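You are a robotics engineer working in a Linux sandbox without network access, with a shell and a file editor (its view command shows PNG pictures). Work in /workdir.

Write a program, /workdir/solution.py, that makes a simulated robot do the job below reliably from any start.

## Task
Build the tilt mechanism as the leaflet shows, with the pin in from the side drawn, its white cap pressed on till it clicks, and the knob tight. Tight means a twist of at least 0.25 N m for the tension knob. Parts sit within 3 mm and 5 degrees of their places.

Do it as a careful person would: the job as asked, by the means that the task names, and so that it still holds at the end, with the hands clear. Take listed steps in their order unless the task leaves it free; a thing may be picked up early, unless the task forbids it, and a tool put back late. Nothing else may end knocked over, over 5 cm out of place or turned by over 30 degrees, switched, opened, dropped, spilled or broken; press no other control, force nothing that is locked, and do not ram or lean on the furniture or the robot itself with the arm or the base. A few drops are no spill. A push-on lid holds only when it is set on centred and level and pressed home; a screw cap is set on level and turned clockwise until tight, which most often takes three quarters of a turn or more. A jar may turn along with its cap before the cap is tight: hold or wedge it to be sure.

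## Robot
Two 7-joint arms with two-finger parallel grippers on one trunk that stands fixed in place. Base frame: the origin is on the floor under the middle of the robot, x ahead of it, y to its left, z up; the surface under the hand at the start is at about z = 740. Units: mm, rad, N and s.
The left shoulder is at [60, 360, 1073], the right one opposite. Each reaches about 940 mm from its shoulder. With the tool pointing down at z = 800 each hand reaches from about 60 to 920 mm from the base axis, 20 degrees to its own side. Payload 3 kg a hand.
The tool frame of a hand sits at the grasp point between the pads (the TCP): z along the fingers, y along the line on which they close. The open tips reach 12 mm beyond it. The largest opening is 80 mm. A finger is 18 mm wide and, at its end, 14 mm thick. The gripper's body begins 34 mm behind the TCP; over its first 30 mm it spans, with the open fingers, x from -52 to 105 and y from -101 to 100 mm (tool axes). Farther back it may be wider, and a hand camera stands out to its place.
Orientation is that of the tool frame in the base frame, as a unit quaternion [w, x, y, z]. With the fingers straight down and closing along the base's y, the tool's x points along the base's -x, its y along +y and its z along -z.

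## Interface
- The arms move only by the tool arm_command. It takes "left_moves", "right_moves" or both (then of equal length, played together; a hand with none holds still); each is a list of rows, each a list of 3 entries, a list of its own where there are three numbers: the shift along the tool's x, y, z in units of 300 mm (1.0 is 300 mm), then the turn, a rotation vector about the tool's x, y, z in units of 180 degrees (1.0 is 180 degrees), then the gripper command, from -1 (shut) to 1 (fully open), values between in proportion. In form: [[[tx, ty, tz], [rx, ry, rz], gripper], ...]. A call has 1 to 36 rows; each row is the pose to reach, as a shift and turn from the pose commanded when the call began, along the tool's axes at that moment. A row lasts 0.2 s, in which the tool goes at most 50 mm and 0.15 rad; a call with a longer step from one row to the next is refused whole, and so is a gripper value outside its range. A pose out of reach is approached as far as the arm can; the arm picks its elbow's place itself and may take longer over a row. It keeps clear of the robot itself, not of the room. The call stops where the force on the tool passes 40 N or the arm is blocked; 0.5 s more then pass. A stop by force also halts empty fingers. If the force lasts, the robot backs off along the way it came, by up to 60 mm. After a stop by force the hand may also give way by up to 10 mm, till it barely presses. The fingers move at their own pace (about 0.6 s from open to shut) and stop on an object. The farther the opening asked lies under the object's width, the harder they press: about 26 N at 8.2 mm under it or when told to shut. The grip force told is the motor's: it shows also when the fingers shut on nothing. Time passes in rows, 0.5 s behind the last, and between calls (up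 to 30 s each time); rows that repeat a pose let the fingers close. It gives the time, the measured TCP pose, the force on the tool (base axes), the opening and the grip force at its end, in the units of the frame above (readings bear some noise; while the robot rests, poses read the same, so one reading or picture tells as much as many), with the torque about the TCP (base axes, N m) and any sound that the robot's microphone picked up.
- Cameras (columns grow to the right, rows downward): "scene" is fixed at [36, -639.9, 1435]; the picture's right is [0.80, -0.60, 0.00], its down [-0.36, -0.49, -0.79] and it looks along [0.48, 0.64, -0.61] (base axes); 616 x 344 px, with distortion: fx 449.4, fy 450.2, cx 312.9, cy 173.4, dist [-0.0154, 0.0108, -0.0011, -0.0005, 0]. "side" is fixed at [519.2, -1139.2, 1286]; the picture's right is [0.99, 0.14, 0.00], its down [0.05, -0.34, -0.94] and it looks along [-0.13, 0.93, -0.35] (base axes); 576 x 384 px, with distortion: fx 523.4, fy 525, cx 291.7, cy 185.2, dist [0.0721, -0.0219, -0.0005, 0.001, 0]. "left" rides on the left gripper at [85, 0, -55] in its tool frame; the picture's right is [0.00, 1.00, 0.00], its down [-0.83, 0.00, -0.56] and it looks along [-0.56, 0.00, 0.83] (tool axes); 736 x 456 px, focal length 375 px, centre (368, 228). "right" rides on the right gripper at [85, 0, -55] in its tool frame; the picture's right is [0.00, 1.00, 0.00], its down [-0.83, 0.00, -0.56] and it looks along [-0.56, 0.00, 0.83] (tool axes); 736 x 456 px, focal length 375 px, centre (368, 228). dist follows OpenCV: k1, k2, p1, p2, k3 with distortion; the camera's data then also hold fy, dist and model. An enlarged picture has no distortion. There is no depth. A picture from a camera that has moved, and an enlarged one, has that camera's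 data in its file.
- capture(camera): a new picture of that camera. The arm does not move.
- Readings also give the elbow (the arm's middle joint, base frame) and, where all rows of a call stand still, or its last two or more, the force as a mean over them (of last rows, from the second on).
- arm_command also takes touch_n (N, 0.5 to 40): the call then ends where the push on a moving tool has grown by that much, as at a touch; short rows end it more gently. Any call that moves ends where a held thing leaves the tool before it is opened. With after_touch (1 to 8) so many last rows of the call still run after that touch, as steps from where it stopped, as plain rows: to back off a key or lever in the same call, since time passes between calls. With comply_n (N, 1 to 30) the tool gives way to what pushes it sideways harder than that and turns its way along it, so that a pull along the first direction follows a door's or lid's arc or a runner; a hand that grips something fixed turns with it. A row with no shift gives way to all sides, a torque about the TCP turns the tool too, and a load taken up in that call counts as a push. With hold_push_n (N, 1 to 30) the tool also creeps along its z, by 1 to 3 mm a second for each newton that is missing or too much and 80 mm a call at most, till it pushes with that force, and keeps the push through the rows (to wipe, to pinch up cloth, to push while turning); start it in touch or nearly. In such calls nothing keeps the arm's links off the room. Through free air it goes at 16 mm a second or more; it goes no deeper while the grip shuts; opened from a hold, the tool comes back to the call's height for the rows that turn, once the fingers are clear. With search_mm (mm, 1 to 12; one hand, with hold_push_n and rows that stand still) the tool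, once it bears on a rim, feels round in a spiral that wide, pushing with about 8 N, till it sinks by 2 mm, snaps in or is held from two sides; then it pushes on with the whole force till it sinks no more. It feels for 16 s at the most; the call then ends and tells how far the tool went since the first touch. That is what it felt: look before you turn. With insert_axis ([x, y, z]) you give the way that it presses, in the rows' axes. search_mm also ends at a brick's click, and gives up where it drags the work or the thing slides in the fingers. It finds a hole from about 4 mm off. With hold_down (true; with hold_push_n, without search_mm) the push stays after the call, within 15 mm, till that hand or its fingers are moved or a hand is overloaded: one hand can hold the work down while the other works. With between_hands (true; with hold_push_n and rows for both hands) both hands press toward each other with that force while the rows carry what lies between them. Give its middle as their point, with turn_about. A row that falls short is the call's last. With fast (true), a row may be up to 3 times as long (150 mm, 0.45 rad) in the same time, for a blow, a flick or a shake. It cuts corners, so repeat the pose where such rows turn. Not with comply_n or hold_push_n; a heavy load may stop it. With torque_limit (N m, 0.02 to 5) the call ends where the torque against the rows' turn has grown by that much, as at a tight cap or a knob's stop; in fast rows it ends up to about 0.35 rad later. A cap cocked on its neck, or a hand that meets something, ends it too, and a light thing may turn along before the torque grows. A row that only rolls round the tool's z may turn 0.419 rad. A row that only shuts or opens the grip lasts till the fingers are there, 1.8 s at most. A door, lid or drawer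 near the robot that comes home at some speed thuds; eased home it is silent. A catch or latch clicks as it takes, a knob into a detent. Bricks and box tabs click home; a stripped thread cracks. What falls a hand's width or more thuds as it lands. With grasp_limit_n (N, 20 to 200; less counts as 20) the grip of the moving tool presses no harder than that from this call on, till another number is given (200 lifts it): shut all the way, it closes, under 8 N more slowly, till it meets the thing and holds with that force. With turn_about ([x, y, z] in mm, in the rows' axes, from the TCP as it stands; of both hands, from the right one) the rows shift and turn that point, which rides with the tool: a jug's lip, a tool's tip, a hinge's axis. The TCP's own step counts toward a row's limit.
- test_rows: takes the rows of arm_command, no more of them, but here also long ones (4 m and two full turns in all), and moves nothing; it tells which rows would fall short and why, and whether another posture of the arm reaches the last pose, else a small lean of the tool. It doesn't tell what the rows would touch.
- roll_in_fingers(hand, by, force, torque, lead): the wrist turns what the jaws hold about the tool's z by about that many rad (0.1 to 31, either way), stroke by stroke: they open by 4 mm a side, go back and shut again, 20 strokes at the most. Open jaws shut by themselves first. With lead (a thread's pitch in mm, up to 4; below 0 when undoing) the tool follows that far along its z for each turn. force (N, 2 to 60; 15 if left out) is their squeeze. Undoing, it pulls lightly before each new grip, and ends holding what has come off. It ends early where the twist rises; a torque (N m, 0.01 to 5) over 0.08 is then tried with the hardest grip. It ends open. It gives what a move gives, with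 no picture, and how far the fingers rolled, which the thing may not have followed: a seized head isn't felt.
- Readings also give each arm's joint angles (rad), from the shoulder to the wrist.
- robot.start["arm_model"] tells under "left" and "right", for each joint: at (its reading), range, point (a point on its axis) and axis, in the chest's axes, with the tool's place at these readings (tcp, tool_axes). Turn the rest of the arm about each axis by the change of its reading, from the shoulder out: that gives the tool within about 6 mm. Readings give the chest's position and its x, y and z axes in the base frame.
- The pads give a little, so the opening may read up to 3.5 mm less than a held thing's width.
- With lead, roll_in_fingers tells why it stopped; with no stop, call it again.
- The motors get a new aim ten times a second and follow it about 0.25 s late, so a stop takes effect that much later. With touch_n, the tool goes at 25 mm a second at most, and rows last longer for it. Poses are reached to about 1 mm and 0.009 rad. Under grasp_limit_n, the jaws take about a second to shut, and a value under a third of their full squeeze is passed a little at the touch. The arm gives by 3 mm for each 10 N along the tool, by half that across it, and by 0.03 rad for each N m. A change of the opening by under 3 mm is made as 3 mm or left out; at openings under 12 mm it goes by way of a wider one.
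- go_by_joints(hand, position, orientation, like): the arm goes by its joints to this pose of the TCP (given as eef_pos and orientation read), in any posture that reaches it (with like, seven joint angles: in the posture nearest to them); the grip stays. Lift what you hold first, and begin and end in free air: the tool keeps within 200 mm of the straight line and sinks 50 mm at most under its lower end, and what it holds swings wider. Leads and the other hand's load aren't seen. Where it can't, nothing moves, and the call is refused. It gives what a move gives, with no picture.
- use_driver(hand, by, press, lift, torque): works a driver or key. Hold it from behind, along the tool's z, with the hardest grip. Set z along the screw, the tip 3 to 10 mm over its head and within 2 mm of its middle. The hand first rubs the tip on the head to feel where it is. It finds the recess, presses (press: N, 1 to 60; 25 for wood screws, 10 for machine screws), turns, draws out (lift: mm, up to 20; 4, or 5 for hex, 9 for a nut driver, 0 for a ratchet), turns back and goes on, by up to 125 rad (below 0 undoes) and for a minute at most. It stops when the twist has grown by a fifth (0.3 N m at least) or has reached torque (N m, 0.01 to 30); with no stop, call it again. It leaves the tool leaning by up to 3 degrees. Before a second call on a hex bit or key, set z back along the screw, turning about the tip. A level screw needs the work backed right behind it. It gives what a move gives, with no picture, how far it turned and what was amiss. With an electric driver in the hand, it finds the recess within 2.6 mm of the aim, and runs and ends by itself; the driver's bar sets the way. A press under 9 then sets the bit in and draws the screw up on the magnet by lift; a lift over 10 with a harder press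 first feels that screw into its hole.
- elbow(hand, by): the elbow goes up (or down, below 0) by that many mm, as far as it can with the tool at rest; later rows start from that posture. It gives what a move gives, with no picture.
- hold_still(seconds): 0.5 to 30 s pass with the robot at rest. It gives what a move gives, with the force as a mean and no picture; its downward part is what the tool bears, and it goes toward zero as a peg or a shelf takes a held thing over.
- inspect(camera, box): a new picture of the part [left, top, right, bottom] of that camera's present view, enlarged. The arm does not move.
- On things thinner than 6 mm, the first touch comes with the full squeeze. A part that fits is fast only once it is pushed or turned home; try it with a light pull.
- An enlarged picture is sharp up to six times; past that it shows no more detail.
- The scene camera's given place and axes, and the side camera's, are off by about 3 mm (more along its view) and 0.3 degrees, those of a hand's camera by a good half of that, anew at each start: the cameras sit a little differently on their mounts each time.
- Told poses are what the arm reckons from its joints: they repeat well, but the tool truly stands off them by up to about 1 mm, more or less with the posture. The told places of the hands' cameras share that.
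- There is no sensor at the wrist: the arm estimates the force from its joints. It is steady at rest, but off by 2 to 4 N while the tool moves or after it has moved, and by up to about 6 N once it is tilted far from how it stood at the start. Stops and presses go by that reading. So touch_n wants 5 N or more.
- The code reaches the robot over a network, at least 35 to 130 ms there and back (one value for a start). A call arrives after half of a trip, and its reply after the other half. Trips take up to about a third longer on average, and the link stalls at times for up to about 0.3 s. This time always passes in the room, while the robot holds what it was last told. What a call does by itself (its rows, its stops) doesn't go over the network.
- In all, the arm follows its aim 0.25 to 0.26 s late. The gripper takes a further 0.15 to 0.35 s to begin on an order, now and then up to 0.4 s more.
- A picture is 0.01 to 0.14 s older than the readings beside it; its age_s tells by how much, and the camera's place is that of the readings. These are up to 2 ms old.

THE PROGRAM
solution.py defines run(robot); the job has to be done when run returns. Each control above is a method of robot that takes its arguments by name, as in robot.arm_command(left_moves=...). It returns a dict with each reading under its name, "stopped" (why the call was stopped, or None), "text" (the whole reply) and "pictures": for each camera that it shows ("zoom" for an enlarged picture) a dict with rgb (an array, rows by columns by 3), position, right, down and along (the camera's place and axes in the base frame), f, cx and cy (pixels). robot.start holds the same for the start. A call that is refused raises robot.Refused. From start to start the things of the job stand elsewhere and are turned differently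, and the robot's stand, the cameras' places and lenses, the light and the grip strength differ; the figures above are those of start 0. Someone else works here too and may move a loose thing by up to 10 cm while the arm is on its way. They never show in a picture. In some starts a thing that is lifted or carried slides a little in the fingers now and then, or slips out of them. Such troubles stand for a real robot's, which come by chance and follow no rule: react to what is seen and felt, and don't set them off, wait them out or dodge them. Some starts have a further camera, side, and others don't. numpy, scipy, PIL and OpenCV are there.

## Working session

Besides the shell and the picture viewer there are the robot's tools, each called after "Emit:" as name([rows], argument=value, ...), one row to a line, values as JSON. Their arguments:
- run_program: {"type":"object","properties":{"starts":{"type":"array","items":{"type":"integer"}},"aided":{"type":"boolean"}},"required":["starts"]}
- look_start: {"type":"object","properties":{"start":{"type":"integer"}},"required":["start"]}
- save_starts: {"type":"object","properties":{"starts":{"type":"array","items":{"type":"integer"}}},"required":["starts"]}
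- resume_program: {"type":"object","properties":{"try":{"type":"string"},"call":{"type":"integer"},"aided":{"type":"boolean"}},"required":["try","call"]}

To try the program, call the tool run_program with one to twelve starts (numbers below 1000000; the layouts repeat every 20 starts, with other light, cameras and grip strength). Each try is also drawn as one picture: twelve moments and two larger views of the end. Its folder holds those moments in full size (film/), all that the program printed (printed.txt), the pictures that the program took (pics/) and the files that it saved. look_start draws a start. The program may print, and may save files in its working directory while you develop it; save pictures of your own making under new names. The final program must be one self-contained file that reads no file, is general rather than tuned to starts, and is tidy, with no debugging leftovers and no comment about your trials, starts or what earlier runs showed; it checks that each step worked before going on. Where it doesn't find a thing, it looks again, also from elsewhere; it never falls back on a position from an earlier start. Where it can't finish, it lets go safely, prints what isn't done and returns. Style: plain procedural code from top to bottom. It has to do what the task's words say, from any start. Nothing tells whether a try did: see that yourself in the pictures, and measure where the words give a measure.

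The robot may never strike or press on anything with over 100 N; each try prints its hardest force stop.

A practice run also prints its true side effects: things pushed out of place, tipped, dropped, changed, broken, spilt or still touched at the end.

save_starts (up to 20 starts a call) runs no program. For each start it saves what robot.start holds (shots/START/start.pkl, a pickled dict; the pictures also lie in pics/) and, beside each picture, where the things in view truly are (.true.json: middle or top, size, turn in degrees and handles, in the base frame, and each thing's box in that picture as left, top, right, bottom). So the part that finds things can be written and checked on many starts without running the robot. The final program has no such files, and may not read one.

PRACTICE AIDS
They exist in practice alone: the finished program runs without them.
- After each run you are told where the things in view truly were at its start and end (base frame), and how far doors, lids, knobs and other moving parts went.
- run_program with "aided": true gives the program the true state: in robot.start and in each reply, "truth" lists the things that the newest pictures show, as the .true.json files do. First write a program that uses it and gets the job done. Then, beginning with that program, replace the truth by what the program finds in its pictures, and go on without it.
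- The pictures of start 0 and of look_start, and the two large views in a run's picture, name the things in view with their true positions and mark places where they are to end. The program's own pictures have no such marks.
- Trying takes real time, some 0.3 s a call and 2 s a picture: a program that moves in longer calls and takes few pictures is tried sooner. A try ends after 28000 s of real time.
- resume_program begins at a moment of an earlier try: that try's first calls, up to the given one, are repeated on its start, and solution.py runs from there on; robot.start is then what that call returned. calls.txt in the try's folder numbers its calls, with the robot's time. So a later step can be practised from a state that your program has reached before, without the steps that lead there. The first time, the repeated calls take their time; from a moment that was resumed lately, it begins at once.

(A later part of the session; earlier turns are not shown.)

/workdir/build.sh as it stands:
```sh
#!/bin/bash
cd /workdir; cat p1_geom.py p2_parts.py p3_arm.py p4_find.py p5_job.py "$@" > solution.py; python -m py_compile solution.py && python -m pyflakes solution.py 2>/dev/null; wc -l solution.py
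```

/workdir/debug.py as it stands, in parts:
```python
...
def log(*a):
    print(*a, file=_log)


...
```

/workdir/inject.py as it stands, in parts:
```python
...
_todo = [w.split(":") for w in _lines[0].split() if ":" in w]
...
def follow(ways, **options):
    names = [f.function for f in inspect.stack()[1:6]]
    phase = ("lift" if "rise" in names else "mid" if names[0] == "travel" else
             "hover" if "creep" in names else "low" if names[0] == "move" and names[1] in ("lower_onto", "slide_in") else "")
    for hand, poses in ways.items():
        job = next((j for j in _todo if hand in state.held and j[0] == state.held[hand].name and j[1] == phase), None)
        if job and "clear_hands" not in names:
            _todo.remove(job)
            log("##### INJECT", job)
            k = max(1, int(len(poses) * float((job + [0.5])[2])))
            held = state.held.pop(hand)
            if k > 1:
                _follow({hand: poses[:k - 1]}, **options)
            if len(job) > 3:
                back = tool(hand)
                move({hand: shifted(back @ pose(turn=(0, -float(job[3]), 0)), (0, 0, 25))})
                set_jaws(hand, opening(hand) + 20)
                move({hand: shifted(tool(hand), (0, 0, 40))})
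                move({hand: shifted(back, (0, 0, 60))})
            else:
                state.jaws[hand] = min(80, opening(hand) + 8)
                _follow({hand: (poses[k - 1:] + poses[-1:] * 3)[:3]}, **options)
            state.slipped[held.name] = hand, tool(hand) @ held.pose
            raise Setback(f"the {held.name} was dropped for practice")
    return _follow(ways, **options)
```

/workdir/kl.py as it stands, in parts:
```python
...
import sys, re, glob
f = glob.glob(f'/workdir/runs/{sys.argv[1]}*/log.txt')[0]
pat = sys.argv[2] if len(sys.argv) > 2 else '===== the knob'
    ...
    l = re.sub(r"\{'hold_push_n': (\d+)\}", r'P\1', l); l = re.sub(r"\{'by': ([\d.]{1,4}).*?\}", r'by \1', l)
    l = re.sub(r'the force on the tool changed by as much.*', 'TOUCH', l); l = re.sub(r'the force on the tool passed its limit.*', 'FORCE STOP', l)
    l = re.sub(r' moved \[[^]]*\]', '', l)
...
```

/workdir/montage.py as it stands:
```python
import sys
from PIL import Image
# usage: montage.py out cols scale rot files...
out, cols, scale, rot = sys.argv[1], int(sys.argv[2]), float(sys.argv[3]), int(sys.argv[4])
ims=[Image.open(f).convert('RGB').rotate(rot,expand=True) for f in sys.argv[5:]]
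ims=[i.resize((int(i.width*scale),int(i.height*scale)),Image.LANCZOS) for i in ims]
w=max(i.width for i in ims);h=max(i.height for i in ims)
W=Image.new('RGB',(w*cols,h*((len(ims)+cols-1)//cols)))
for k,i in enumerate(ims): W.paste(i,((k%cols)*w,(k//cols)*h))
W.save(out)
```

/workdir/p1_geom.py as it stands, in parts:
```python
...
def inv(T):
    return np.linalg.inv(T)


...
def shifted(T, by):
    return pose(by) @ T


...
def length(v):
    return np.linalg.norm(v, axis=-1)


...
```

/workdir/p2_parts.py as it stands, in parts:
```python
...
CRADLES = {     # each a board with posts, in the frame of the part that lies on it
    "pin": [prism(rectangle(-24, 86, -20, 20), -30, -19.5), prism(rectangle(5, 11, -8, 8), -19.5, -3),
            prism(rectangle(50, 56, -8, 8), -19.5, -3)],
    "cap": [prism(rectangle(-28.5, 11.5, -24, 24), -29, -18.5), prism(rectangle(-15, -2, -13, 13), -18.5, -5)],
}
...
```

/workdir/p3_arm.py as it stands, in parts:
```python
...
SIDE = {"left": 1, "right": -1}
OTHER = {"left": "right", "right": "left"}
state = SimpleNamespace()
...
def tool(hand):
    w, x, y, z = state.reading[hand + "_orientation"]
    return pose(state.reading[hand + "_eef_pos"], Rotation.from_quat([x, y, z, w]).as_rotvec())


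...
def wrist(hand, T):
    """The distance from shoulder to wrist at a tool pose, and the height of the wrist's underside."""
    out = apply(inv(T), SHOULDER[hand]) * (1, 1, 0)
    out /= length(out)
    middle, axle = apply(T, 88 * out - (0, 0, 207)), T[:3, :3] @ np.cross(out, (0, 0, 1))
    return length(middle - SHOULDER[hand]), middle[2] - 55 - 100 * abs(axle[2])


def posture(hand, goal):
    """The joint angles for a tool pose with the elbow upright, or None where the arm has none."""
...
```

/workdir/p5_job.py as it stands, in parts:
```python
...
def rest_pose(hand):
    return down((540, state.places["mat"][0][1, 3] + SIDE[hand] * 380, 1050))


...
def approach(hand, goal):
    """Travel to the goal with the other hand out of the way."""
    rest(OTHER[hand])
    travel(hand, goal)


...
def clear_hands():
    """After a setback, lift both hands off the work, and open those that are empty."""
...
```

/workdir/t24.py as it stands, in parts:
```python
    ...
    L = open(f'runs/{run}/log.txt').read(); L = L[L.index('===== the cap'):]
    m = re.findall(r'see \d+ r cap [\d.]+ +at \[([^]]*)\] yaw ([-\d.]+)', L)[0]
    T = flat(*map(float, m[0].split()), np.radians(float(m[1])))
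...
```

```bash
cd /workdir && cat > stress.py <<'E'


# ================= development only: repeated drops, "name*count[*maxshare]"
_left = {w.split("*")[0]: [int(w.split("*")[1]), float((w.split("*") + [1])[2])] for w in _lines[0].split() if "*" in w}
_src, _open, _fetch, _attempt2 = {}, {}, fetch, attempt
_rng = np.random.default_rng()


def fetch(name, target, grips=None, hands=SIDE):
    hand = _fetch(name, target, grips, hands)
    if name in _open:
        log("##### RECOVERED", name, "in %.0f s" % (state.reading["time_s"] - _open.pop(name)))
    if name in _left and _left[name][0] and not any(j[0] == name for j in _todo):
        _left[name][0] -= 1
        held = state.held[hand]
        if name in _src:
            src = _src[name]
            back = src @ inv(held.pose) if name in CRADLES else shifted(tool(hand), (src - tool(hand) @ held.pose)[:3, 3])
            back = shifted(back, (0, 0, 20))
            if posture(hand, back) is not None and wrist(hand, back)[0] < 700 and length((back - rest_pose(OTHER[hand]))[:2, 3]) > 230:
                approach(hand, back)
        _src.setdefault(name, held.source)
        _todo.append([name, "mid", round(_rng.uniform(0, _left[name][1]), 2)])
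        _open[name] = state.reading["time_s"]
    return hand


def attempt(what, step, *a):
    while True:
        dropped = []

        def guarded(*a):
            try:
                step(*a)
            except Setback as why:
                if "practice" not in str(why):
                    raise
                dropped.append(1)
                clear_hands()
        ok = _attempt2(what, guarded, *a)
        if not (ok and dropped):
            return ok
E
cat > sr.py <<'E'
"""sr.py RUNPREFIX : one line per practice drop"""
import sys, glob, re
for f in sorted(glob.glob(f'/workdir/runs/{sys.argv[1]}*/log.txt')):
    print(f.split('/')[-2], open(f.replace('log.txt', 'printed.txt')).read().strip().split('\n')[-1][:60] if glob.glob(f.replace('log.txt', 'printed.txt')) else '')
    cur = None; last = 0
    for l in open(f):
        m = re.match(r'\s+see (\d+)', l)
        if m: last = int(m.group(1))
        if l.startswith('##### INJECT'):
            if cur: print('   ', cur, 'UNRESOLVED')
            cur = '%s %s @%d:' % (*re.findall(r"'(\w+)', '\w+', '?([\d.]+)", l)[0], last + 1); prev = None
        elif cur and l.startswith('  plan'):
            w = l.split(); up = re.search(r'up \[([^]]*)\]', l).group(1).split(); z = re.search(r'\[([^]]*)\]', l).group(1).split()[2]
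            s = '%s%s' % (w[2][0], '' if w[3] == 'ready' else 'R')
            if (s, round(float(up[2]), 1)) != prev: cur += ' %s%.0f(z%.0f u%.1f)' % (s, float(w[5]), float(z) - 740, float(up[2]))
            else: cur += '.'
            prev = s, round(float(up[2]), 1)
        elif l.startswith('!!!!!'):
            t = re.sub(r'the |SETBACK |!!!!! ', '', l.strip())[:28]
            if cur: cur += f' [{t}]'; prev = None
            else: print('    -- @%d' % last, t)
        elif 'passed its limit' in l:
            if cur: cur += ' FORCE'
            else: print('    -- @%d FORCE' % last)
        elif cur and l.startswith('##### RECOVERED'):
            print('   ', cur, l.split(' in ')[1].strip()); cur = None
    if cur: print('   ', cur, 'UNRESOLVED')
E
python - <<'E'
open('/workdir/inject.txt','w').write(''.join(['pin*4*0.4 cap*4*0.4 stop=7\n','pin*4 cap*4 stop=7\n']*3))
E
./build.sh debug.py inject.py stress.py
```

```text
1773 solution.py
```

Emit:
run_program(starts=[355,359,342,343,346,348], aided=true)

```text
start 355: the program ran to its end; ended at 647 s after 547 calls; force stops 0; side effects: none; picture: runs/034_start355/film.png
truly, at the start (base frame, mm): seat plate middle [609.0, -99.0, 790.0], turned -88.0 degrees; rubber stop middle [481.0, 330.0, 745.0], turned 54.0 degrees; rubber stop middle [711.0, 337.0, 745.0], turned -24.0 degrees; rocker housing middle [433.0, 207.0, 770.0], turned -24.0 degrees; pivot pin middle [544.0, 352.0, 770.0], turned 0.0 degrees; spring cup middle [428.0, -301.0, 745.0], turned 161.0 degrees; tilt spring middle [396.0, -156.0, 760.0], turned -42.0 degrees; spring cover middle [680.0, -250.0, 753.0], turned 26.0 degrees; pin cap middle [457.0, -140.0, 769.0], turned 180.0 degrees; tension knob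 middle [506.0, -296.0, 754.0], turned 176.0 degrees; masking tape middle [925.0, -390.0, 752.0], turned -90.0 degrees
truly, at the end (base frame, mm): seat plate middle [588.0, 40.0, 791.0], turned -90.0 degrees; rubber stop middle [521.0, 40.0, 752.0], turned -64.0 degrees; rubber stop middle [666.0, 40.0, 752.0], turned 51.0 degrees; rocker housing middle [595.0, 40.0, 787.0], turned -90.0 degrees; pivot pin middle [588.0, 41.0, 770.0], turned 0.0 degrees; spring cup middle [428.0, -301.0, 745.0], turned 161.0 degrees; tilt spring middle [396.0, -156.0, 760.0], turned -42.0 degrees; spring cover middle [680.0, -250.0, 753.0], turned 26.0 degrees; pin cap middle [517.0, -79.0, 749.0], turned 0.0 degrees; tension knob middle [506.0, -296.0, 754.0], turned 176.0 degrees
INJECT pin*4 cap*4 stop=7
the pin: the pin is not in its seat
the right hand falls short
the cap: the right hand falls short
the cap: the right hand falls short
the cap: the right hand falls short
the cap: the right hand falls short
the cap: the right hand falls short
the cap: the right hand falls short
the cap: the right hand falls short
the cap: the right hand falls short
leaving: the right hand falls short
leaving: the right hand falls short
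leaving: the right hand falls short
leaving: the right hand falls short
leaving: the right hand falls short
Not done: the cap

start 359: the program ran to its end; ended at 1082 s after 791 calls; force stops 2, the hardest at 40 N; side effects: none; picture: runs/034_start359/film.png
truly, at the start (base frame, mm): seat plate middle [655.0, 209.0, 791.0], turned -136.0 degrees; rubber stop middle [746.0, 505.0, 745.0], turned -25.0 degrees; rubber stop middle [704.0, 394.0, 745.0], turned 30.0 degrees; rocker housing middle [473.0, 226.0, 770.0], turned 174.0 degrees; pivot pin middle [594.0, 452.0, 770.0], turned 0.0 degrees; spring cup middle [524.0, -157.0, 745.0], turned 123.0 degrees; tilt spring middle [591.0, -65.0, 760.0], turned -50.0 degrees; spring cover middle [754.0, -216.0, 753.0], turned 17.0 degrees; pin cap middle [507.0, -40.0, 769.0], turned 180.0 degrees; tension knob middle [656.0, -66.0, 754.0], turned 3.0 degrees
truly, at the end (base frame, mm): seat plate middle [610.0, 78.0, 791.0], turned -90.0 degrees; rubber stop middle [688.0, 78.0, 752.0], turned 44.0 degrees; rubber stop middle [544.0, 78.0, 752.0], turned 67.0 degrees; rocker housing middle [616.0, 78.0, 787.0], turned -89.0 degrees; pivot pin middle [610.0, 79.0, 770.0], turned 0.0 degrees; spring cup middle [524.0, -157.0, 745.0], turned 123.0 degrees; tilt spring middle [591.0, -65.0, 760.0], turned -50.0 degrees; spring cover middle [754.0, -216.0, 753.0], turned 17.0 degrees; pin cap middle [801.0, 14.0, 749.0], turned -172.0 degrees; tension knob middle [656.0, -66.0, 754.0], turned 3.0 degrees
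INJECT pin*4*0.4 cap*4*0.4 stop=7
the first rubber stop: the stop has slipped out of the fingers
the pin: the fingers met something beside the pin
the pin: the fingers met something beside the pin
the pin: the fingers met something beside the pin
the pin: the fingers met something beside the pin
the cap: the fingers missed the cap
the cap: the fingers missed the cap
the cap: the left hand was stopped: stopped in row 2 (left hand): the force on the tool changed by as much as was asked; the commanded pose now lies on the row's line, as far along as the tool got
the cap: arm_command was refused: row 1 steps farther than a row can; nothing moved
the cap: the left hand was stopped: stopped in row 2 (left hand): the force on the tool changed by as much as was asked; the commanded pose now lies on the row's line, as far along as the tool got
the cap: arm_command was refused: row 1 steps farther than a row can; nothing moved
the cap: the left hand was stopped: stopped in row 3 (left hand): the force on the tool changed by as much as was asked; the commanded pose now lies on the row's line, as far along as the tool got
the cap: arm_command was refused: row 1 steps farther than a row can; nothing moved
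the cap: the left hand was stopped: stopped in row 3 (left hand): the force on the tool passed its limit at 40 N (the readings are from after the stop); the commanded pose is now the measured one
the cap: arm_command was refused: row 1 steps farther than a row can; nothing moved
Not done: the cap

start 342: the program ran to its end; ended at 1304 s after 894 calls; force stops 0; side effects: none; picture: runs/034_start342/film.png
truly, at the start (base frame, mm): seat plate middle [726.0, 155.0, 791.0], turned 139.0 degrees; rubber stop middle [497.0, 99.0, 745.0], turned -119.0 degrees; rubber stop middle [481.0, 187.0, 745.0], turned 85.0 degrees; rocker housing middle [532.0, 461.0, 770.0], turned 89.0 degrees; pivot pin middle [644.0, 452.0, 770.0], turned 0.0 degrees; spring cup middle [588.0, -168.0, 745.0], turned 51.0 degrees; tilt spring middle [660.0, -127.0, 760.0], turned 156.0 degrees; spring cover middle [772.0, -203.0, 753.0], turned 126.0 degrees; pin cap middle [557.0, -40.0, 769.0], turned 180.0 degrees; tension knob middle [750.0, -59.0, 754.0], turned 34.0 degrees
truly, at the end (base frame, mm): seat plate middle [630.0, 82.0, 791.0], turned -90.0 degrees; rubber stop middle [564.0, 81.0, 752.0], turned -180.0 degrees; rubber stop middle [710.0, 82.0, 752.0], turned 162.0 degrees; rocker housing middle [637.0, 82.0, 787.0], turned -90.0 degrees; pivot pin middle [630.0, 83.0, 770.0], turned 0.0 degrees; spring cup middle [588.0, -168.0, 745.0], turned 51.0 degrees; tilt spring middle [660.0, -127.0, 760.0], turned 156.0 degrees; spring cover middle [772.0, -203.0, 753.0], turned 126.0 degrees; pin cap middle [568.0, -8.0, 749.0], turned -120.0 degrees; tension knob middle [750.0, -59.0, 754.0], turned 34.0 degrees
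INJECT pin*4*0.4 cap*4*0.4 stop=7
the pin: the pin is not in its seat
the pin: the fingers met something beside the pin
the pin: the fingers met something beside the pin
the pin: the fingers met something beside the pin
the pin: the pin does not stay in its place
the pin: the pin is not under the hand
the pin: the pin does not stay in its place
the cap: the fingers missed the cap
the cap: the fingers met something beside the cap
the cap: the fingers met something beside the cap
the cap: the fingers met something beside the cap
the cap: the fingers met something beside the cap
the cap: the fingers met something beside the cap
the cap: the cap does not stay in its place
the cap: the fingers missed the cap
Not done: the cap

start 343: the program ran to its end; ended at 4215 s after 2590 calls; force stops 0; side effects: none; picture: runs/034_start343/film.png
truly, at the start (base frame, mm): seat plate middle [585.0, 72.0, 791.0], turned -1.0 degrees; rubber stop middle [474.0, 87.0, 745.0], turned -68.0 degrees; rubber stop middle [499.0, 256.0, 745.0], turned 161.0 degrees; rocker housing middle [713.0, 360.0, 770.0], turned -150.0 degrees; pivot pin middle [594.0, 352.0, 770.0], turned 0.0 degrees; spring cup middle [594.0, -132.0, 745.0], turned -74.0 degrees; tilt spring middle [688.0, -101.0, 760.0], turned 147.0 degrees; spring cover middle [718.0, -166.0, 753.0], turned 88.0 degrees; pin cap middle [507.0, -140.0, 769.0], turned 180.0 degrees; tension knob middle [585.0, -239.0, 754.0], turned 11.0 degrees; leaflet middle [932.0, -4.0, 873.0], turned -85.0 degrees
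truly, at the end (base frame, mm): seat plate middle [630.0, 40.0, 791.0], turned -90.0 degrees; rubber stop middle [564.0, 40.0, 752.0], turned -68.0 degrees; rubber stop middle [708.0, 40.0, 752.0], turned -137.0 degrees; rocker housing middle [636.0, 40.0, 787.0], turned -90.0 degrees; pivot pin middle [464.0, 37.0, 747.0], turned 37.0 degrees; spring cup middle [594.0, -132.0, 745.0], turned -74.0 degrees; tilt spring middle [688.0, -101.0, 760.0], turned 147.0 degrees; spring cover middle [718.0, -166.0, 753.0], turned 88.0 degrees; pin cap middle [507.0, -140.0, 769.0], turned 180.0 degrees; tension knob middle [585.0, -239.0, 754.0], turned 11.0 degrees
INJECT pin*4 cap*4 stop=7
the pin: the pin has slipped out of the fingers
the pin: the pin can't be taken so that it reaches its place
the pin: the pin does not stay in its place
the pin: the pin does not stay in its place
the pin: the pin does not stay in its place
the pin: the pin can't be taken so that it reaches its place
the pin: the pin can't be taken so that it reaches its place
the pin: the pin does not stay in its place
Not done: the pin, the cap

start 346: the program ran to its end; ended at 1099 s after 781 calls; force stops 2, the hardest at 40 N; side effects: none; picture: runs/034_start346/film.png
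truly, at the start (base frame, mm): seat plate middle [421.0, -86.0, 791.0], turned -122.0 degrees; rubber stop middle [531.0, 292.0, 745.0], turned -7.0 degrees; rubber stop middle [372.0, 167.0, 745.0], turned -29.0 degrees; rocker housing middle [495.0, 132.0, 770.0], turned -105.0 degrees; pivot pin middle [444.0, 252.0, 770.0], turned 0.0 degrees; spring cup middle [509.0, -306.0, 745.0], turned -158.0 degrees; tilt spring middle [310.0, -278.0, 760.0], turned 174.0 degrees; spring cover middle [602.0, -218.0, 753.0], turned -93.0 degrees; pin cap middle [357.0, -240.0, 769.0], turned 180.0 degrees; tension knob middle [497.0, -385.0, 754.0], turned -140.0 degrees; leaflet middle [782.0, -44.0, 873.0], turned -102.0 degrees
truly, at the end (base frame, mm): seat plate middle [488.0, -61.0, 791.0], turned -90.0 degrees; rubber stop middle [567.0, -61.0, 752.0], turned 50.0 degrees; rubber stop middle [422.0, -62.0, 752.0], turned 60.0 degrees; rocker housing middle [495.0, -61.0, 787.0], turned -90.0 degrees; pivot pin middle [488.0, -60.0, 770.0], turned 179.0 degrees; spring cup middle [509.0, -306.0, 745.0], turned -158.0 degrees; tilt spring middle [310.0, -278.0, 760.0], turned 174.0 degrees; spring cover middle [602.0, -218.0, 753.0], turned -93.0 degrees; pin cap middle [488.0, -101.0, 770.0], turned 179.0 degrees; tension knob middle [497.0, -385.0, 754.0], turned -140.0 degrees; masking tape middle [825.0, -490.0, 752.0], turned -90.0 degrees; folding rule middle [845.0, 360.0, 757.0], turned -80.0 degrees
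INJECT pin*4 cap*4 stop=7
the pin: the pin has slipped out of the fingers
the pin: the fingers met something beside the pin
the pin: the fingers met something beside the pin
the pin: the fingers met something beside the pin
the cap: the cap has slipped out of the fingers
the cap: the cap has slipped out of the fingers
the cap: the cap is not under the hand
The tilt mechanism is built.

start 348: the program ran to its end; ended at 1689 s after 1089 calls; force stops 0; side effects: none; picture: runs/034_start348/film.png
truly, at the start (base frame, mm): seat plate middle [615.0, -64.0, 791.0], turned -91.0 degrees; rubber stop middle [656.0, 132.0, 745.0], turned 69.0 degrees; rubber stop middle [502.0, 380.0, 745.0], turned 138.0 degrees; rocker housing middle [665.0, 266.0, 770.0], turned -9.0 degrees; pivot pin middle [594.0, 302.0, 770.0], turned 0.0 degrees; spring cup middle [448.0, -138.0, 745.0], turned -108.0 degrees; tilt spring middle [590.0, -326.0, 760.0], turned 7.0 degrees; spring cover middle [877.0, -308.0, 753.0], turned -106.0 degrees; pin cap middle [507.0, -190.0, 769.0], turned 180.0 degrees; tension knob middle [645.0, -205.0, 754.0], turned -85.0 degrees
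truly, at the end (base frame, mm): seat plate middle [643.0, -10.0, 791.0], turned -90.0 degrees; rubber stop middle [722.0, -10.0, 752.0], turned -50.0 degrees; rubber stop middle [577.0, -10.0, 752.0], turned 108.0 degrees; rocker housing middle [650.0, -10.0, 787.0], turned -90.0 degrees; pivot pin middle [473.0, 18.0, 747.0], turned -131.0 degrees; spring cup middle [448.0, -138.0, 745.0], turned -108.0 degrees; tilt spring middle [590.0, -326.0, 760.0], turned 7.0 degrees; spring cover middle [877.0, -308.0, 753.0], turned -106.0 degrees; pin cap middle [507.0, -190.0, 769.0], turned 180.0 degrees; tension knob middle [645.0, -205.0, 754.0], turned -85.0 degrees
INJECT pin*4*0.4 cap*4*0.4 stop=7
the pin: the pin has slipped out of the fingers
the pin: the left hand was stopped on its way: stopped in row 14 (left hand): the arm was blocked (forearm on something outside); the commanded pose is now the measured one
the pin: the fingers met something beside the pin
the pin: the fingers met something beside the pin
the pin: the pin does not stay in its place
the pin: the pin does not stay in its place
the pin: the pin does not stay in its place
the pin: the pin does not stay in its place
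the pin: the pin does not stay in its place
Not done: the pin, the cap
```

```bash
cd /workdir && python sr.py 034 | cut -c1-700
```

```text
034_start342 Not done: the cap
    pin 0.37 @49: [pin is not in its seat] l5(z8 u1.0). 42 s
    pin 0.02 @58: l13(z25 u1.0). 42 s
    pin 0.11 @64: l14(z25 u1.0). [fingers met something beside] l16(z24 u1.0). [fingers met something beside] l18(z24 u1.0). [fingers met something beside] lR19(z24 u1.0). l4(z9 u1.0) lR12(z3 u1.0).... l3(z9 u1.0) [pin does not stay in its pla] l3(z9 u1.0). 328 s
    pin 0.11 @145: lR19(z25 u1.0). l4(z9 u1.0) lR12(z3 u1.0). [pin is not under hand] rR12(z3 u1.0) l5(z9 u1.0) rR12(z3 u1.0) l5(z9 u1.0) rR12(z3 u1.0) l5(z9 u1.0) lR12(z3 u1.0) [pin does not stay in its pla] lR12(z3 u1.0) rR12(z3 u1.0) l5(z9 u1.0). 354 s
    cap 0.06 @233: r18(z11 u1.0). [fingers missed cap] r23(z9 u1.0). [fingers met something beside] rR26(z9 u1.0). [fingers met something beside] r26(z10 u1.0) lR27(z9 u1.0) r25(z10 u1.0). [fingers met something beside] lR26(z10 u1.0). [fingers met something beside] r28(z10 u1.0) rR28(z10 u1.0) [fingers met something beside] lR28(z10 u1.0) r27(z10 u1.0) lR28(z9 u1.0) r27(z10 u1.0) lR29(z9 u1.0) r27(z10 u1.0) lR28(z10 u1.0) [cap does not stay in its pla] r27(z10 u1.0). [fingers missed cap] UNRESOLVED
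034_start343 Not done: the pin, the cap
    pin 0.07 @45: lR11(z8 u1.0). l3(z9 u1.0) lR10(z7 u1.0). l2(z9 u1.0) lR10(z6 u1.0). l2(z9 u1.0) lR10(z7 u1.0). l2(z9 u1.0) lR10(z7 u1.0). [pin has slipped out of finge] lR10(z7 u1.0).. l2(z9 u1.0) lR10(z6 u1.0)... l2(z9 u1.0) lR10(z6 u1.0). l2(z9 u1.0) lR10(z7 u1.0). l2(z9 u1.0) lR10(z6 u1.0).... [pin can't be taken so that i] l2(z9 u1.0) lR10(z6 u1.0).. l2(z9 u1.0) lR10(z6 u1.0)... l2(z9 u1.0) lR10(z6 u1.0)..... l2(z9 u1.0) lR10(z6 u1.0)..... [pin does not stay in its pla] lR10(z8 u1.0). l2(z9 u1.0) lR10(z7 u1.0). l2(z9 u1.0) lR10(z6 u1.0)..... [pin does not stay in its pla] lR10(z6 u1.0)... l2(z9 u1.0) lR10(z6 u1.0).. l2(z9 u1.0) lR10(z7 u1.0)..... [pin does not stay in its pla] lR9(z8 
034_start346 The tilt mechanism is built.
    pin 0.24 @49: l5(z19 u1.0). 61 s
    pin 0.51 @67: l3(z8 u1.0). 63 s
    -- @80 pin has slipped out of finge
    pin 0.13 @100: l17(z29 u1.0). FORCE [fingers met something beside] l18(z27 u1.0).. FORCE [fingers met something beside] l18(z24 u1.0). [fingers met something beside] lR19(z24 u1.0). l2(z9 u1.0).. 208 s
    cap 0.08 @166: r4(z13 u1.0). 59 s
    cap 0.34 @178: rR10(z0 u0.0). r5(z9 u1.0). 94 s
    -- @193 cap has slipped out of finge
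    -- @207 cap has slipped out of finge
    -- @219 cap is not under hand
    cap 0.04 @238: r4(z8 u1.0). 53 s
034_start348 Not done: the pin, the cap
    pin 0.31 @52: l3(z8 u1.0). 45 s
    pin 0.06 @60: lR19(z25 u0.9). [pin has slipped out of finge] l5(z20 u1.0). 69 s
    pin 0.34 @75: l3(z10 u1.0). 70 s
    pin 0.08 @100: l14(z25 u0.9) [left hand was stopped on its] l16(z25 u0.9). [fingers met something beside] l17(z24 u0.9). [fingers met something beside] lR19(z24 u0.9). l2(z9 u1.0) lR10(z8 u1.0)..... [pin does not stay in its pla] lR10(z6 u1.0)...... [pin does not stay in its pla] lR10(z6 u1.0)...... [pin does not stay in its pla] lR10(z6 u1.0)...... [pin does not stay in its pla] lR10(z6 u1.0)...... [pin does not stay in its pla] UNRESOLVED
034_start355 Not done: the cap
    pin 0.71 @44: l3(z7 u1.0). 42 s
    pin 0.67 @49: l3(z8 u1.0). 36 s
    pin 0.77 @55: [pin is not in its seat] l3(z7 u1.0).... 110 s
    pin 0.07 @85: l13(z31 u1.0). 36 s
    cap 0.26 @102: r6(z10 u1.0) rR11(z10 u1.0) r3(z9 u1.0). 64 s
    cap 0.69 @112: r2(z10 u1.0) [right hand falls short] r4(z10 u1.0) [right hand falls short] r6(z10 u1.0) [right hand falls short] r8(z10 u1.0) [right hand falls short] rR9(z10 u1.0) [right hand falls short] rR9(z10 u1.0) [right hand falls short] lR10(z10 u1.0) [right hand falls short] r10(z10 u1.0) [right hand falls short] [right hand falls short] [right hand falls short] [right hand falls short] [right hand falls short] [right hand falls short] UNRESOLVED
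034_start359 Not done: the cap
    -- @21 stop has slipped out of fing
    pin 0.37 @49: l6(z17 u1.0). 87 s
    pin 0.28 @74: l15(z20 u1.0). [fingers met something beside] l15(z20 u1.0). [fingers met something beside] l17(z20 u1.0). FORCE [fingers met something beside] lR19(z20 u1.0) l4(z35 u0.9) lR20(z19 u1.0).. [fingers met something beside] lR19(z20 u1.0). l2(z9 u1.0)... 299 s
    pin 0.02 @160: l13(z24 u1.0). 36 s
    pin 0.03 @165: l13(z24 u1.0). 37 s
    cap 0.39 @182: r17(z10 u1.0). [fingers missed cap] r22(z9 u1.0). [fingers missed cap] rR22(z9 u1.0). r3(z9 u1.0). 122 s
    cap 0.03 @205: lR10(z19 u0.0).. r3(z9 u1.0).. 96 s
    cap 0.0 @225: lR29(z10 u1.0). [left hand was stopped: stopp] lR34(z10 u1.0) [arm_command was refused: row] lR35(z10 u1.0). [left hand was stopped: stopp] lR36(z10 u1.0) [arm_command was refused: row] lR37(z10 u1.0). [left hand was stopped: stopp] lR38(z10 u1.0) [arm_command was refused: row] lR39(z10 u1.0). FORCE [left hand was stopped: stopp] lR40(z10 u1.0) [arm_command was refused: row] UNRESOLVED
```

```bash
cd /workdir && python kl.py 034_start343 "##### INJECT" 0 75 | cut -c1-150
```

```text
##### INJECT ['pin', 'mid', 0.07]
 [137 t=158] l 3 [603.7 332.9 794.7] yaw -90 F [0.8 1.8 -0.1] Mz -0.05 o 25.1 g 0.1 
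 [138 t=159] l 2 [602.8 332.6 794.7] yaw -90 F [1.7 1.1 -0.4] Mz -0.14 o 29.1 g 0.0 G200 
 [139 t=160] l 2 [602.8 333.1 866.1] yaw -90 F [1.6 0.4 0.2] Mz 0.03 o 29.1 g 0.1 
 [140 t=162] l 2 [602.8 333.2 866.1] yaw -90 F [1.4 0.3 0.5] Mz 0.07 o 79.6 g 0.1 G200 
 [141 t=163] r 2 [539.2 -339.5 1051.9] yaw 0 F [-1. -0.2 -1.4] Mz 0.01 o 76.0 g 0.0 G200 
 [142 t=165] r 2 [539.2 -339.5 1051.9] yaw 0 F [-1.1 -0.3 -1.4] Mz 0.01 o 80.0 g 0.0 G200 
===== the pin after call 142
 [143 t=166] l 5 [602.8 333.2 1059.5] yaw -90 F [0.6 0.9 -0.6] Mz 0.01 o 79.6 g 0.1 
 [143 t=166] r 5 [538.9 -339.2 1060.7] yaw 0 F [0.9 -1.1 -0.8] Mz 0.0 o 80.0 g 0.1 
 [144 t=170] l 14 [620.6 190.5 1060.4] yaw 0 F [1.3 0.9 0.9] Mz 0.03 o 79.6 g 0.1 
 [144 t=170] r 14 [618.9 -189.9 1060. ] yaw -0 F [-0.2 -0.1 0.3] Mz 0.15 o 80.0 g 0.2 
 see 045 l pin 0.16 0.16/320 0.14/306 at [591.41 377.42 769.07] yaw -88.8 
 see 046 l pin 0.64 0.64/300 0.63/305 0.52/286 at [476.1 108.05 741.34] yaw 66.8 
 see 047 l pin 0.62 0.62/304 0.62/291 0.57/285 at [476.09 108.17 741.52] yaw 66.8 
 see 048 l pin 0.63 0.63/304 0.35/294 at [477.61 109.6 748.03] yaw 66.8 
 plan pin left RELAY cost 10.78 [477.61 109.6 748.03] up [-0.06 0. 1. ] gap 8.8 tilt -0.55 last -0.48569538896859843
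 [151 t=177] r 5 [540.1 -340.1 1050.9] yaw 0 F [-0.6 0.9 0. ] Mz 0.26 o 80.0 g 0.0 
 [152 t=180] l 14 [501.2 118. 866.2] yaw -93 F [1.1 1.7 -0.4] Mz 0.0 o 79.6 g 0.0 
 [153 t=181] l 3 [475.7 102.4 866.7] yaw -113 F [0.2 1.1 1. ] Mz -0.07 o 79.6 g 0.0 
 [154 t=183] l 3 [476.4 102.7 950.3] yaw -113 F [-1.3 1.3 -1.6] Mz 0.02 o 79.6 g 0.1 
 [155 t=186] l go_by_joints [476.8 102.9 950.1] yaw -113 F [-0.4 -0.9 -0.5] Mz -0.06 o 79.6 g 0.0 
 [156 t=188] l 5 [475.7 103.5 866.2] yaw -113 F [-0.8 1.2 2.9] Mz 0.08 o 79.6 g 0.1 
 plan pin left RELAY cost 10.50 [477.61 109.6 748.03] up [-0.06 0. 1. ] gap 8.8 tilt -0.55 last -0.48569538896859843
 [158 t=190] l 2 [475. 103.5 866.4] yaw -113 F [-0.5 1.1 2.4] Mz 0.08 o 32.1 g 0.1 G200 
 [159 t=194] l 5 [475. 103. 783.7] yaw -113 F [-0.1 0.7 1.4] Mz 0.04 o 32.1 g 0.0 T12 
 see 049 l pin 0.86 at [477.87 109.08 749.01] yaw 66.8 
 [161 t=195] l 2 [475. 103. 783.9] yaw -113 F [0. 0.7 1.4] Mz 0.03 o 22.1 g 0.0 G200 
 [162 t=197] l 3 [475.1 102.9 757.4] yaw -113 F [0.1 0.4 1. ] Mz -0.07 o 22.1 g 0.1 T8 
 [163 t=198] l 2 [475. 102.9 757.4] yaw -113 F [0.1 0.3 0.9] Mz -0.07 o 22.1 g 0.1 G200 
 [164 t=200] l 2 [474.9 103. 757.5] yaw -113 F [0.5 0.1 1.3] Mz -0.06 o 17.2 g 16.8 G20 
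 [165 t=201] l 1 [474.5 103.1 777.4] yaw -113 F [0.2 0.8 -0.4] Mz -0.06 o 17.2 g 17.1 
 [166 t=202] l 1 [474.8 103. 790.5] yaw -113 F [0.4 1.6 -1.4] Mz -0.07 o 17.2 g 17.0 
 [167 t=205] l 14 [454.8 78.2 841.1] yaw 148 F [1.2 1.2 0.8] Mz 0.01 o 17.2 g 16.4 
 [168 t=206] l 4 [448.3 71.9 779.5] yaw 120 F [2.1 0.2 -0.1] Mz 0.08 o 17.2 g 16.2 
 see 050 l pin 0.78 at [450.95 66.61 770.7 ] yaw -60.5 
 see 051 l pin 0.82 0.82/266 0.81/266 0.81/266 at [451.4 65.41 770.79] yaw -60.5 
 see 052 l pin 0.85 at [451.45 65.48 770.91] yaw -60.5 
 [172 t=209] l 1 [448. 71.8 779.6] yaw 120 F [1.7 1. -1. ] Mz 0.17 o 17.2 g 16.7 T12 
 [173 t=212] l 10 [448.5 72.1 756.9] yaw 120 F [1.3 0.8 3.9] Mz 0.1 o 17.2 g 17.1 T8 
 [174 t=213] l 2 [448.4 72.1 757. ] yaw 120 F [1.4 0.4 2. ] Mz 0.1 o 29.1 g 0.0 G200 
 [175 t=214] l 3 [448.2 72.2 811. ] yaw 120 F [1.1 2.5 -0.1] Mz 0.06 o 29.1 g 0.0 
 plan pin left ready cost 2.51 [451.93 65.21 748.98] up [0. 0. 1.] gap 20.0 tilt -0.33 last None
 [176 t=216] l 2 [448.2 72.7 865.6] yaw 120 F [-0.1 0.2 -0.2] Mz -0.09 o 79.7 g 0.1 
 [177 t=219] l 14 [446.2 75.4 865.9] yaw -139 F [0.9 0.2 1.2] Mz 0.03 o 79.7 g 0.1 
 [178 t=222] l 11 [444.5 77.6 866.1] yaw -60 F [1.3 1.1 0.5] Mz -0.04 o 79.7 g 0.0 
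 see 053 l pin 0.43 0.43/312 0.35/317 at [453.53 62.11 748.49] yaw -60.5 
 see 054 l pin 0.54 0.54/295 0.52/304 0.40/315 up [-0.31 -0. 0.95] at [458.22 51.93 726.93] yaw -60.0 
 see 055 l pin 0.55 0.55/300 0.54/300 0.54/297 up [-0.23 -0. 0.97] at [462.31 45. 718.5 ] yaw -60.3 
 see 056 l pin 0.30 0.31/280 0.30/293 0.29/302 up [-0.35 -0.04 0.94] at [497.83 -99.47 783.26] yaw -36.2 
 [184 t=232] l 5 [444.4 78.7 1060. ] yaw -60 F [0.6 1.1 -1.1] Mz -0.09 o 79.7 g 0.1 
 [184 t=232] r 5 [540.3 -339.5 1060.8] yaw 0 F [0.5 0.3 -0.6] Mz 0.05 o 80.0 g 0.1 
 [185 t=235] l 10 [619.2 189.2 1059.6] yaw -0 F [-0.5 0.1 0.4] Mz -0.12 o 79.7 g 0.1 
 [185 t=235] r 10 [620.1 -189.9 1059.9] yaw -0 F [1.2 -1.9 -0.5] Mz 0.05 o 80.0 g 0.1 
 see 057 l pin 0.14 0.14/306 0.13/320 at [588.36 320.65 771.06] yaw 91.0 
 see 058 l pin 0.69 0.69/308 0.65/296 0.64/315 up [-0.17 -0.01 0.98] at [445.92 56.83 727.33] yaw -63.0 
 see 059 l pin 0.84 0.84/281 0.79/291 0.68/308 at [447.43 54.76 727.96] yaw -57.2 
 see 060 l pin 0.28 0.28/289 0.27/306 0.25/315 up [-0.46 0. 0.89] at [589.66 361.67 800.86] yaw -89.9 
 see 061 r pin 0.78 0.78/320 0.77/320 0.61/284 at [452.31 64.49 744.89] yaw -60.8 
 see 062 r pin 0.79 0.79/320 0.58/321 0.46/319 at [452.3 64.51 744.81] yaw -60.8 
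 see 063 r pin 0.72 0.72/320 0.37/307 at [452.81 63.46 746.65] yaw -60.8 
 plan pin left RELAY cost 9.57 [452.81 63.46 746.65] up [-0.08 0. 1. ] gap 20.0 tilt -0.00 last -0.07977327050521255
 [195 t=249] r 5 [539.8 -340.7 1050.2] yaw 0 F [0.3 -0.6 0.6] Mz 0.1 o 80.0 g 0.1 
 [196 t=251] l 11 [449.8 69.5 865.9] yaw -61 F [1.9 0.5 0.1] Mz 0.09 o 79.7 g 0.1 
 see 064 l pin 0.62 0.62/316 0.32/317 at [453.08 62.55 747.71] yaw -60.5 
 plan pin left RELAY cost 9.23 [453.08 62.55 747.71] up [-0.07 0. 1. ] gap 20.0 tilt -0.00 last -0.0718665565517893
 [199 t=254] l 2 [449.8 69.7 865.8] yaw -61 F [1.7 0.5 0.4] Mz 0.06 o 31.6 g 0.0 G200 
 [200 t=258] l 5 [449.9 68.4 781. ] yaw -61 F [1.7 0. 2.5] Mz -0.08 o 31.6 g 0.1 T12 
 see 065 l pin 0.72 at [453.71 62.79 748.29] yaw -60.5 
 [202 t=259] l 2 [449.9 68.4 781.1] yaw -61 F [1.6 0. 2.5] Mz -0.07 o 21.6 g 0.1 G200 
 [203 t=261] l 3 [450.5 68.2 754. ] yaw -61 F [0.9 0.1 0.7] Mz 0.08 o 21.6 g 0.1 T8 
 [204 t=262] l 2 [450.4 68.3 753.9] yaw -61 F [0.9 0. 0.9] Mz 0.08 o 21.6 g 0.1 G200 
 [205 t=264] l 2 [450.4 68.3 754. ] yaw -60 F [1. 0.1 1.1] Mz 0.13 o 17.2 g 18.7 G20 
 [206 t=264] l 1 [450.4 68.3 774.1] yaw -60 F [0.8 0.4 -1.9] Mz 0.08 o 17.2 g 18.8 
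 [207 t=265] l 1 [450.5 68.3 782. ] yaw -60 F [-0.1 0.7 -2.2] Mz 0.05 o 17.2 g 19.1 
```

```bash
cd /workdir/runs && python ../montage.py /tmp/m.jpg 3 0.7 0 034_start343/fit_{048,049,053,055,059,064,065}.jpg 034_start342/fit_{067,068,069}.jpg 034_start346/fit_{103,104}.jpg; cd ..; python kl.py 034_start342 "##### INJECT ['pin', 'mid', 0.11]" 10 60 | cut -c1-150
```

```text
 [224 t=277] l 14 [620. 189.1 1060.4] yaw 0 F [0.5 0.7 -1.6] Mz -0.13 o 79.9 g 0.0 
 [224 t=277] r 14 [620. -190.2 1060. ] yaw -0 F [0.8 0.5 1.2] Mz 0.02 o 79.9 g 0.2 
 see 064 l pin 0.35 0.35/323 0.30/320 at [645.75 483.81 770.78] yaw -90.3 
 see 065 l pin 0.62 0.62/320 0.59/323 0.56/320 up [0.23 0.01 0.97] at [647.09 460.82 764.18] yaw -93.3 
 see 066 l pin 0.93 0.93/319 0.92/319 0.60/320 up [0.26 0.02 0.97] at [646.58 454.2 766.4 ] yaw -93.8 
 see 067 l pin 0.91 0.91/320 0.46/311 up [0.26 0.02 0.97] at [646.79 454.92 765.39] yaw -93.8 
 plan pin left ready cost 14.06 [646.79 454.92 765.39] up [0.26 0. 0.97] gap -1.7 tilt -0.59 last None
 [231 t=285] r 4 [541.2 -237.6 1049.6] yaw -0 F [-0.2 -1.2 0.9] Mz -0.04 o 79.9 g 0.1 
 [232 t=288] l 14 [646.5 451.2 866. ] yaw -88 F [0.8 -0.5 0. ] Mz -0.26 o 79.9 g 0.1 
 [233 t=289] l 1 [647.6 469.1 866.1] yaw -94 F [-0.2 0.3 0.3] Mz -0.31 o 79.9 g 0.0 
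 see 068 l pin 0.79 0.79/314 0.50/317 up [0.26 -0. 0.97] at [647.36 454.22 763.56] yaw -93.6 
 plan pin left ready cost 14.03 [647.36 454.22 763.56] up [0.26 0. 0.97] gap -2.2 tilt -0.59 last None
 [236 t=292] l 2 [647.6 468.9 866.3] yaw -94 F [0. 0.4 -0.2] Mz -0.32 o 31.6 g 0.1 G200 
 [237 t=295] l 4 [648.7 469. 794.1] yaw -94 F [-0.1 0.8 1. ] Mz -0.3 o 31.6 g 0.0 T12 
 see 069 l pin 0.65 up [0.26 -0. 0.97] at [646.92 454.95 763.77] yaw -93.5 
 [239 t=297] l 2 [648.6 469.1 794.2] yaw -94 F [-0.1 0.8 1. ] Mz -0.29 o 21.7 g 0.0 G200 
 [240 t=298] l 3 [648.6 468.6 783.7] yaw -94 F [-0.4 0.3 0.5] Mz -0.2 o 21.8 g 0.5 T8 stopped in row 2 (left hand): TOUCH
!!!!! SETBACK the fingers met something beside the pin
 [241 t=299] l 2 [648.6 468.6 783.6] yaw -94 F [-0.5 0.6 0.6] Mz -0.18 o 25.8 g 0.0 G200 
 [242 t=300] l 3 [648. 469.2 866. ] yaw -94 F [0.3 0.6 -1.6] Mz -0.15 o 25.8 g 0.1 
 [243 t=302] l 2 [648. 468.2 866.5] yaw -94 F [0.4 0.1 -0.6] Mz -0.13 o 79.9 g 0.0 G200 
 [244 t=304] r 2 [540.2 -238.2 1049.8] yaw -0 F [0.3 -1.5 0.3] Mz 0.06 o 79.9 g 0.0 G200 
 [245 t=305] r 2 [540.2 -238.3 1049.8] yaw -0 F [0.1 -1.4 0.4] Mz 0.06 o 79.9 g 0.0 G200 
 plan pin left ready cost 16.03 [647.36 454.22 763.56] up [0.26 0. 0.97] gap -2.2 tilt -0.59 last None
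 [246 t=306] l 3 [647.9 469.4 866.5] yaw -94 F [0.4 -0.6 -0.5] Mz -0.12 o 79.9 g 0.0 
 see 070 l pin 0.78 0.78/314 0.51/317 up [0.26 -0. 0.97] at [647.45 454.28 763.56] yaw -93.6 
 plan pin left ready cost 16.08 [647.45 454.28 763.56] up [0.26 0. 0.97] gap -2.3 tilt -0.59 last None
 [249 t=308] l 2 [647.9 469.3 866.5] yaw -94 F [0.3 -0.6 -0.5] Mz -0.12 o 31.8 g 0.0 G200 
 [250 t=312] l 4 [648.5 469.3 794.3] yaw -94 F [0.6 0.1 2. ] Mz -0.22 o 31.8 g 0.1 T12 
 see 071 l pin 0.67 up [0.26 -0. 0.97] at [646.96 455.26 764.12] yaw -93.5 
 [252 t=313] l 2 [648.4 469.3 794. ] yaw -94 F [0.4 0.2 1.8] Mz -0.21 o 21.8 g 0.1 G200 
 [253 t=314] l 3 [648.4 469. 784.4] yaw -94 F [-0.1 -0.8 -0.6] Mz -0.28 o 21.8 g 0.1 T8 stopped in row 2 (left hand): TOUCH
!!!!! SETBACK the fingers met something beside the pin
 [254 t=316] l 2 [648.4 469. 784.4] yaw -94 F [0.2 -0.8 -1.1] Mz -0.27 o 25.9 g 0.1 G200 
 [255 t=317] l 3 [647.9 469.1 866.4] yaw -94 F [1.2 -0.3 0.6] Mz -0.2 o 25.9 g 0.0 
 [256 t=319] l 2 [648. 469.1 866.3] yaw -94 F [0.6 0.6 0.4] Mz -0.16 o 79.5 g 0.1 G200 
 [257 t=320] r 2 [540.2 -238.2 1049.8] yaw -0 F [-0.2 -1.1 1. ] Mz 0.08 o 79.9 g 0.0 G200 
 [258 t=321] r 2 [540.2 -238.3 1049.8] yaw -0 F [0. -1.2 0.8] Mz 0.08 o 79.9 g 0.1 G200 
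 plan pin left ready cost 18.08 [647.45 454.28 763.56] up [0.26 0. 0.97] gap -2.3 tilt -0.59 last None
 [259 t=322] l 3 [648.1 469.1 866.3] yaw -94 F [0.6 0.6 0.4] Mz -0.17 o 79.5 g 0.1 
 see 072 l pin 0.78 0.78/314 0.51/318 up [0.26 -0. 0.97] at [647.33 454.41 763.75] yaw -93.6 
 plan pin left ready cost 17.98 [647.33 454.41 763.75] up [0.26 0. 0.97] gap -2.1 tilt -0.59 last None
 [262 t=324] l 2 [648. 469.1 866.3] yaw -94 F [0.6 0.6 0.5] Mz -0.15 o 31.9 g 0.2 G200 
 [263 t=328] l 4 [648.3 468.5 794.6] yaw -94 F [0.3 0.9 1.5] Mz -0.24 o 31.9 g 0.1 T12 
 see 073 l pin 0.68 up [0.26 -0. 0.97] at [647.11 455.04 763.98] yaw -93.5 
 [265 t=329] l 2 [648.3 468.6 794.6] yaw -93 F [0.3 0.9 1.4] Mz -0.24 o 21.8 g 0.0 G200 
 [266 t=331] l 3 [648.7 469.2 784.6] yaw -93 F [-0.9 0.6 -0.1] Mz -0.29 o 21.8 g 0.1 T8 stopped in row 3 (left hand): TOUCH
!!!!! SETBACK the fingers met something beside the pin
 [267 t=332] l 2 [647.8 469.1 784.5] yaw -93 F [0.6 0.5 -0.9] Mz -0.35 o 25.9 g 0.0 G200 
 [268 t=333] l 3 [648.3 469. 866.5] yaw -93 F [-1. 1. -1.4] Mz -0.19 o 25.9 g 0.0 
 [269 t=335] l 2 [648.3 469.1 866.1] yaw -93 F [-0.7 0.4 -0.6] Mz -0.13 o 79.8 g 0.1 G200 
 [270 t=336] r 2 [540.2 -238.3 1049.8] yaw -0 F [0. -0.7 1.3] Mz -0.04 o 79.9 g 0.0 G200 
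 [271 t=337] r 2 [540.2 -238.3 1049.8] yaw -0 F [0.1 -0.8 1.3] Mz -0.05 o 79.9 g 0.1 G200 
 plan pin left RELAY cost 18.82 [647.33 454.41 763.75] up [0.26 0. 0.97] gap 1.2 tilt -0.20 last 0.06202213335363965
 [272 t=338] l 3 [648. 461.2 865.4] yaw -94 F [0.4 2.1 0.6] Mz -0.09 o 79.8 g 0.0 
 see 074 l pin 0.83 0.83/302 0.44/315 up [0.26 0. 0.97] at [647.27 454.66 762.93] yaw -93.6 
 see 075 l pin 0.30 0.30/313 0.29/308 at [646.1 417.87 768.98] yaw 90.2 
 plan pin left RELAY cost 18.89 [647.27 454.66 762.93] up [0.26 0. 0.97] gap 1.1 tilt -0.20 last 0.06360281408565766
 [276 t=341] l 2 [648.1 461.1 865.5] yaw -93 F [-1.4 0.9 0.1] Mz 0.03 o 32.3 g 0.1 G200 
 [277 t=344] l 4 [647.7 461. 793.8] yaw -94 F [-0.5 0.6 2.4] Mz 0.0 o 32.3 g 0.0 T12 
```

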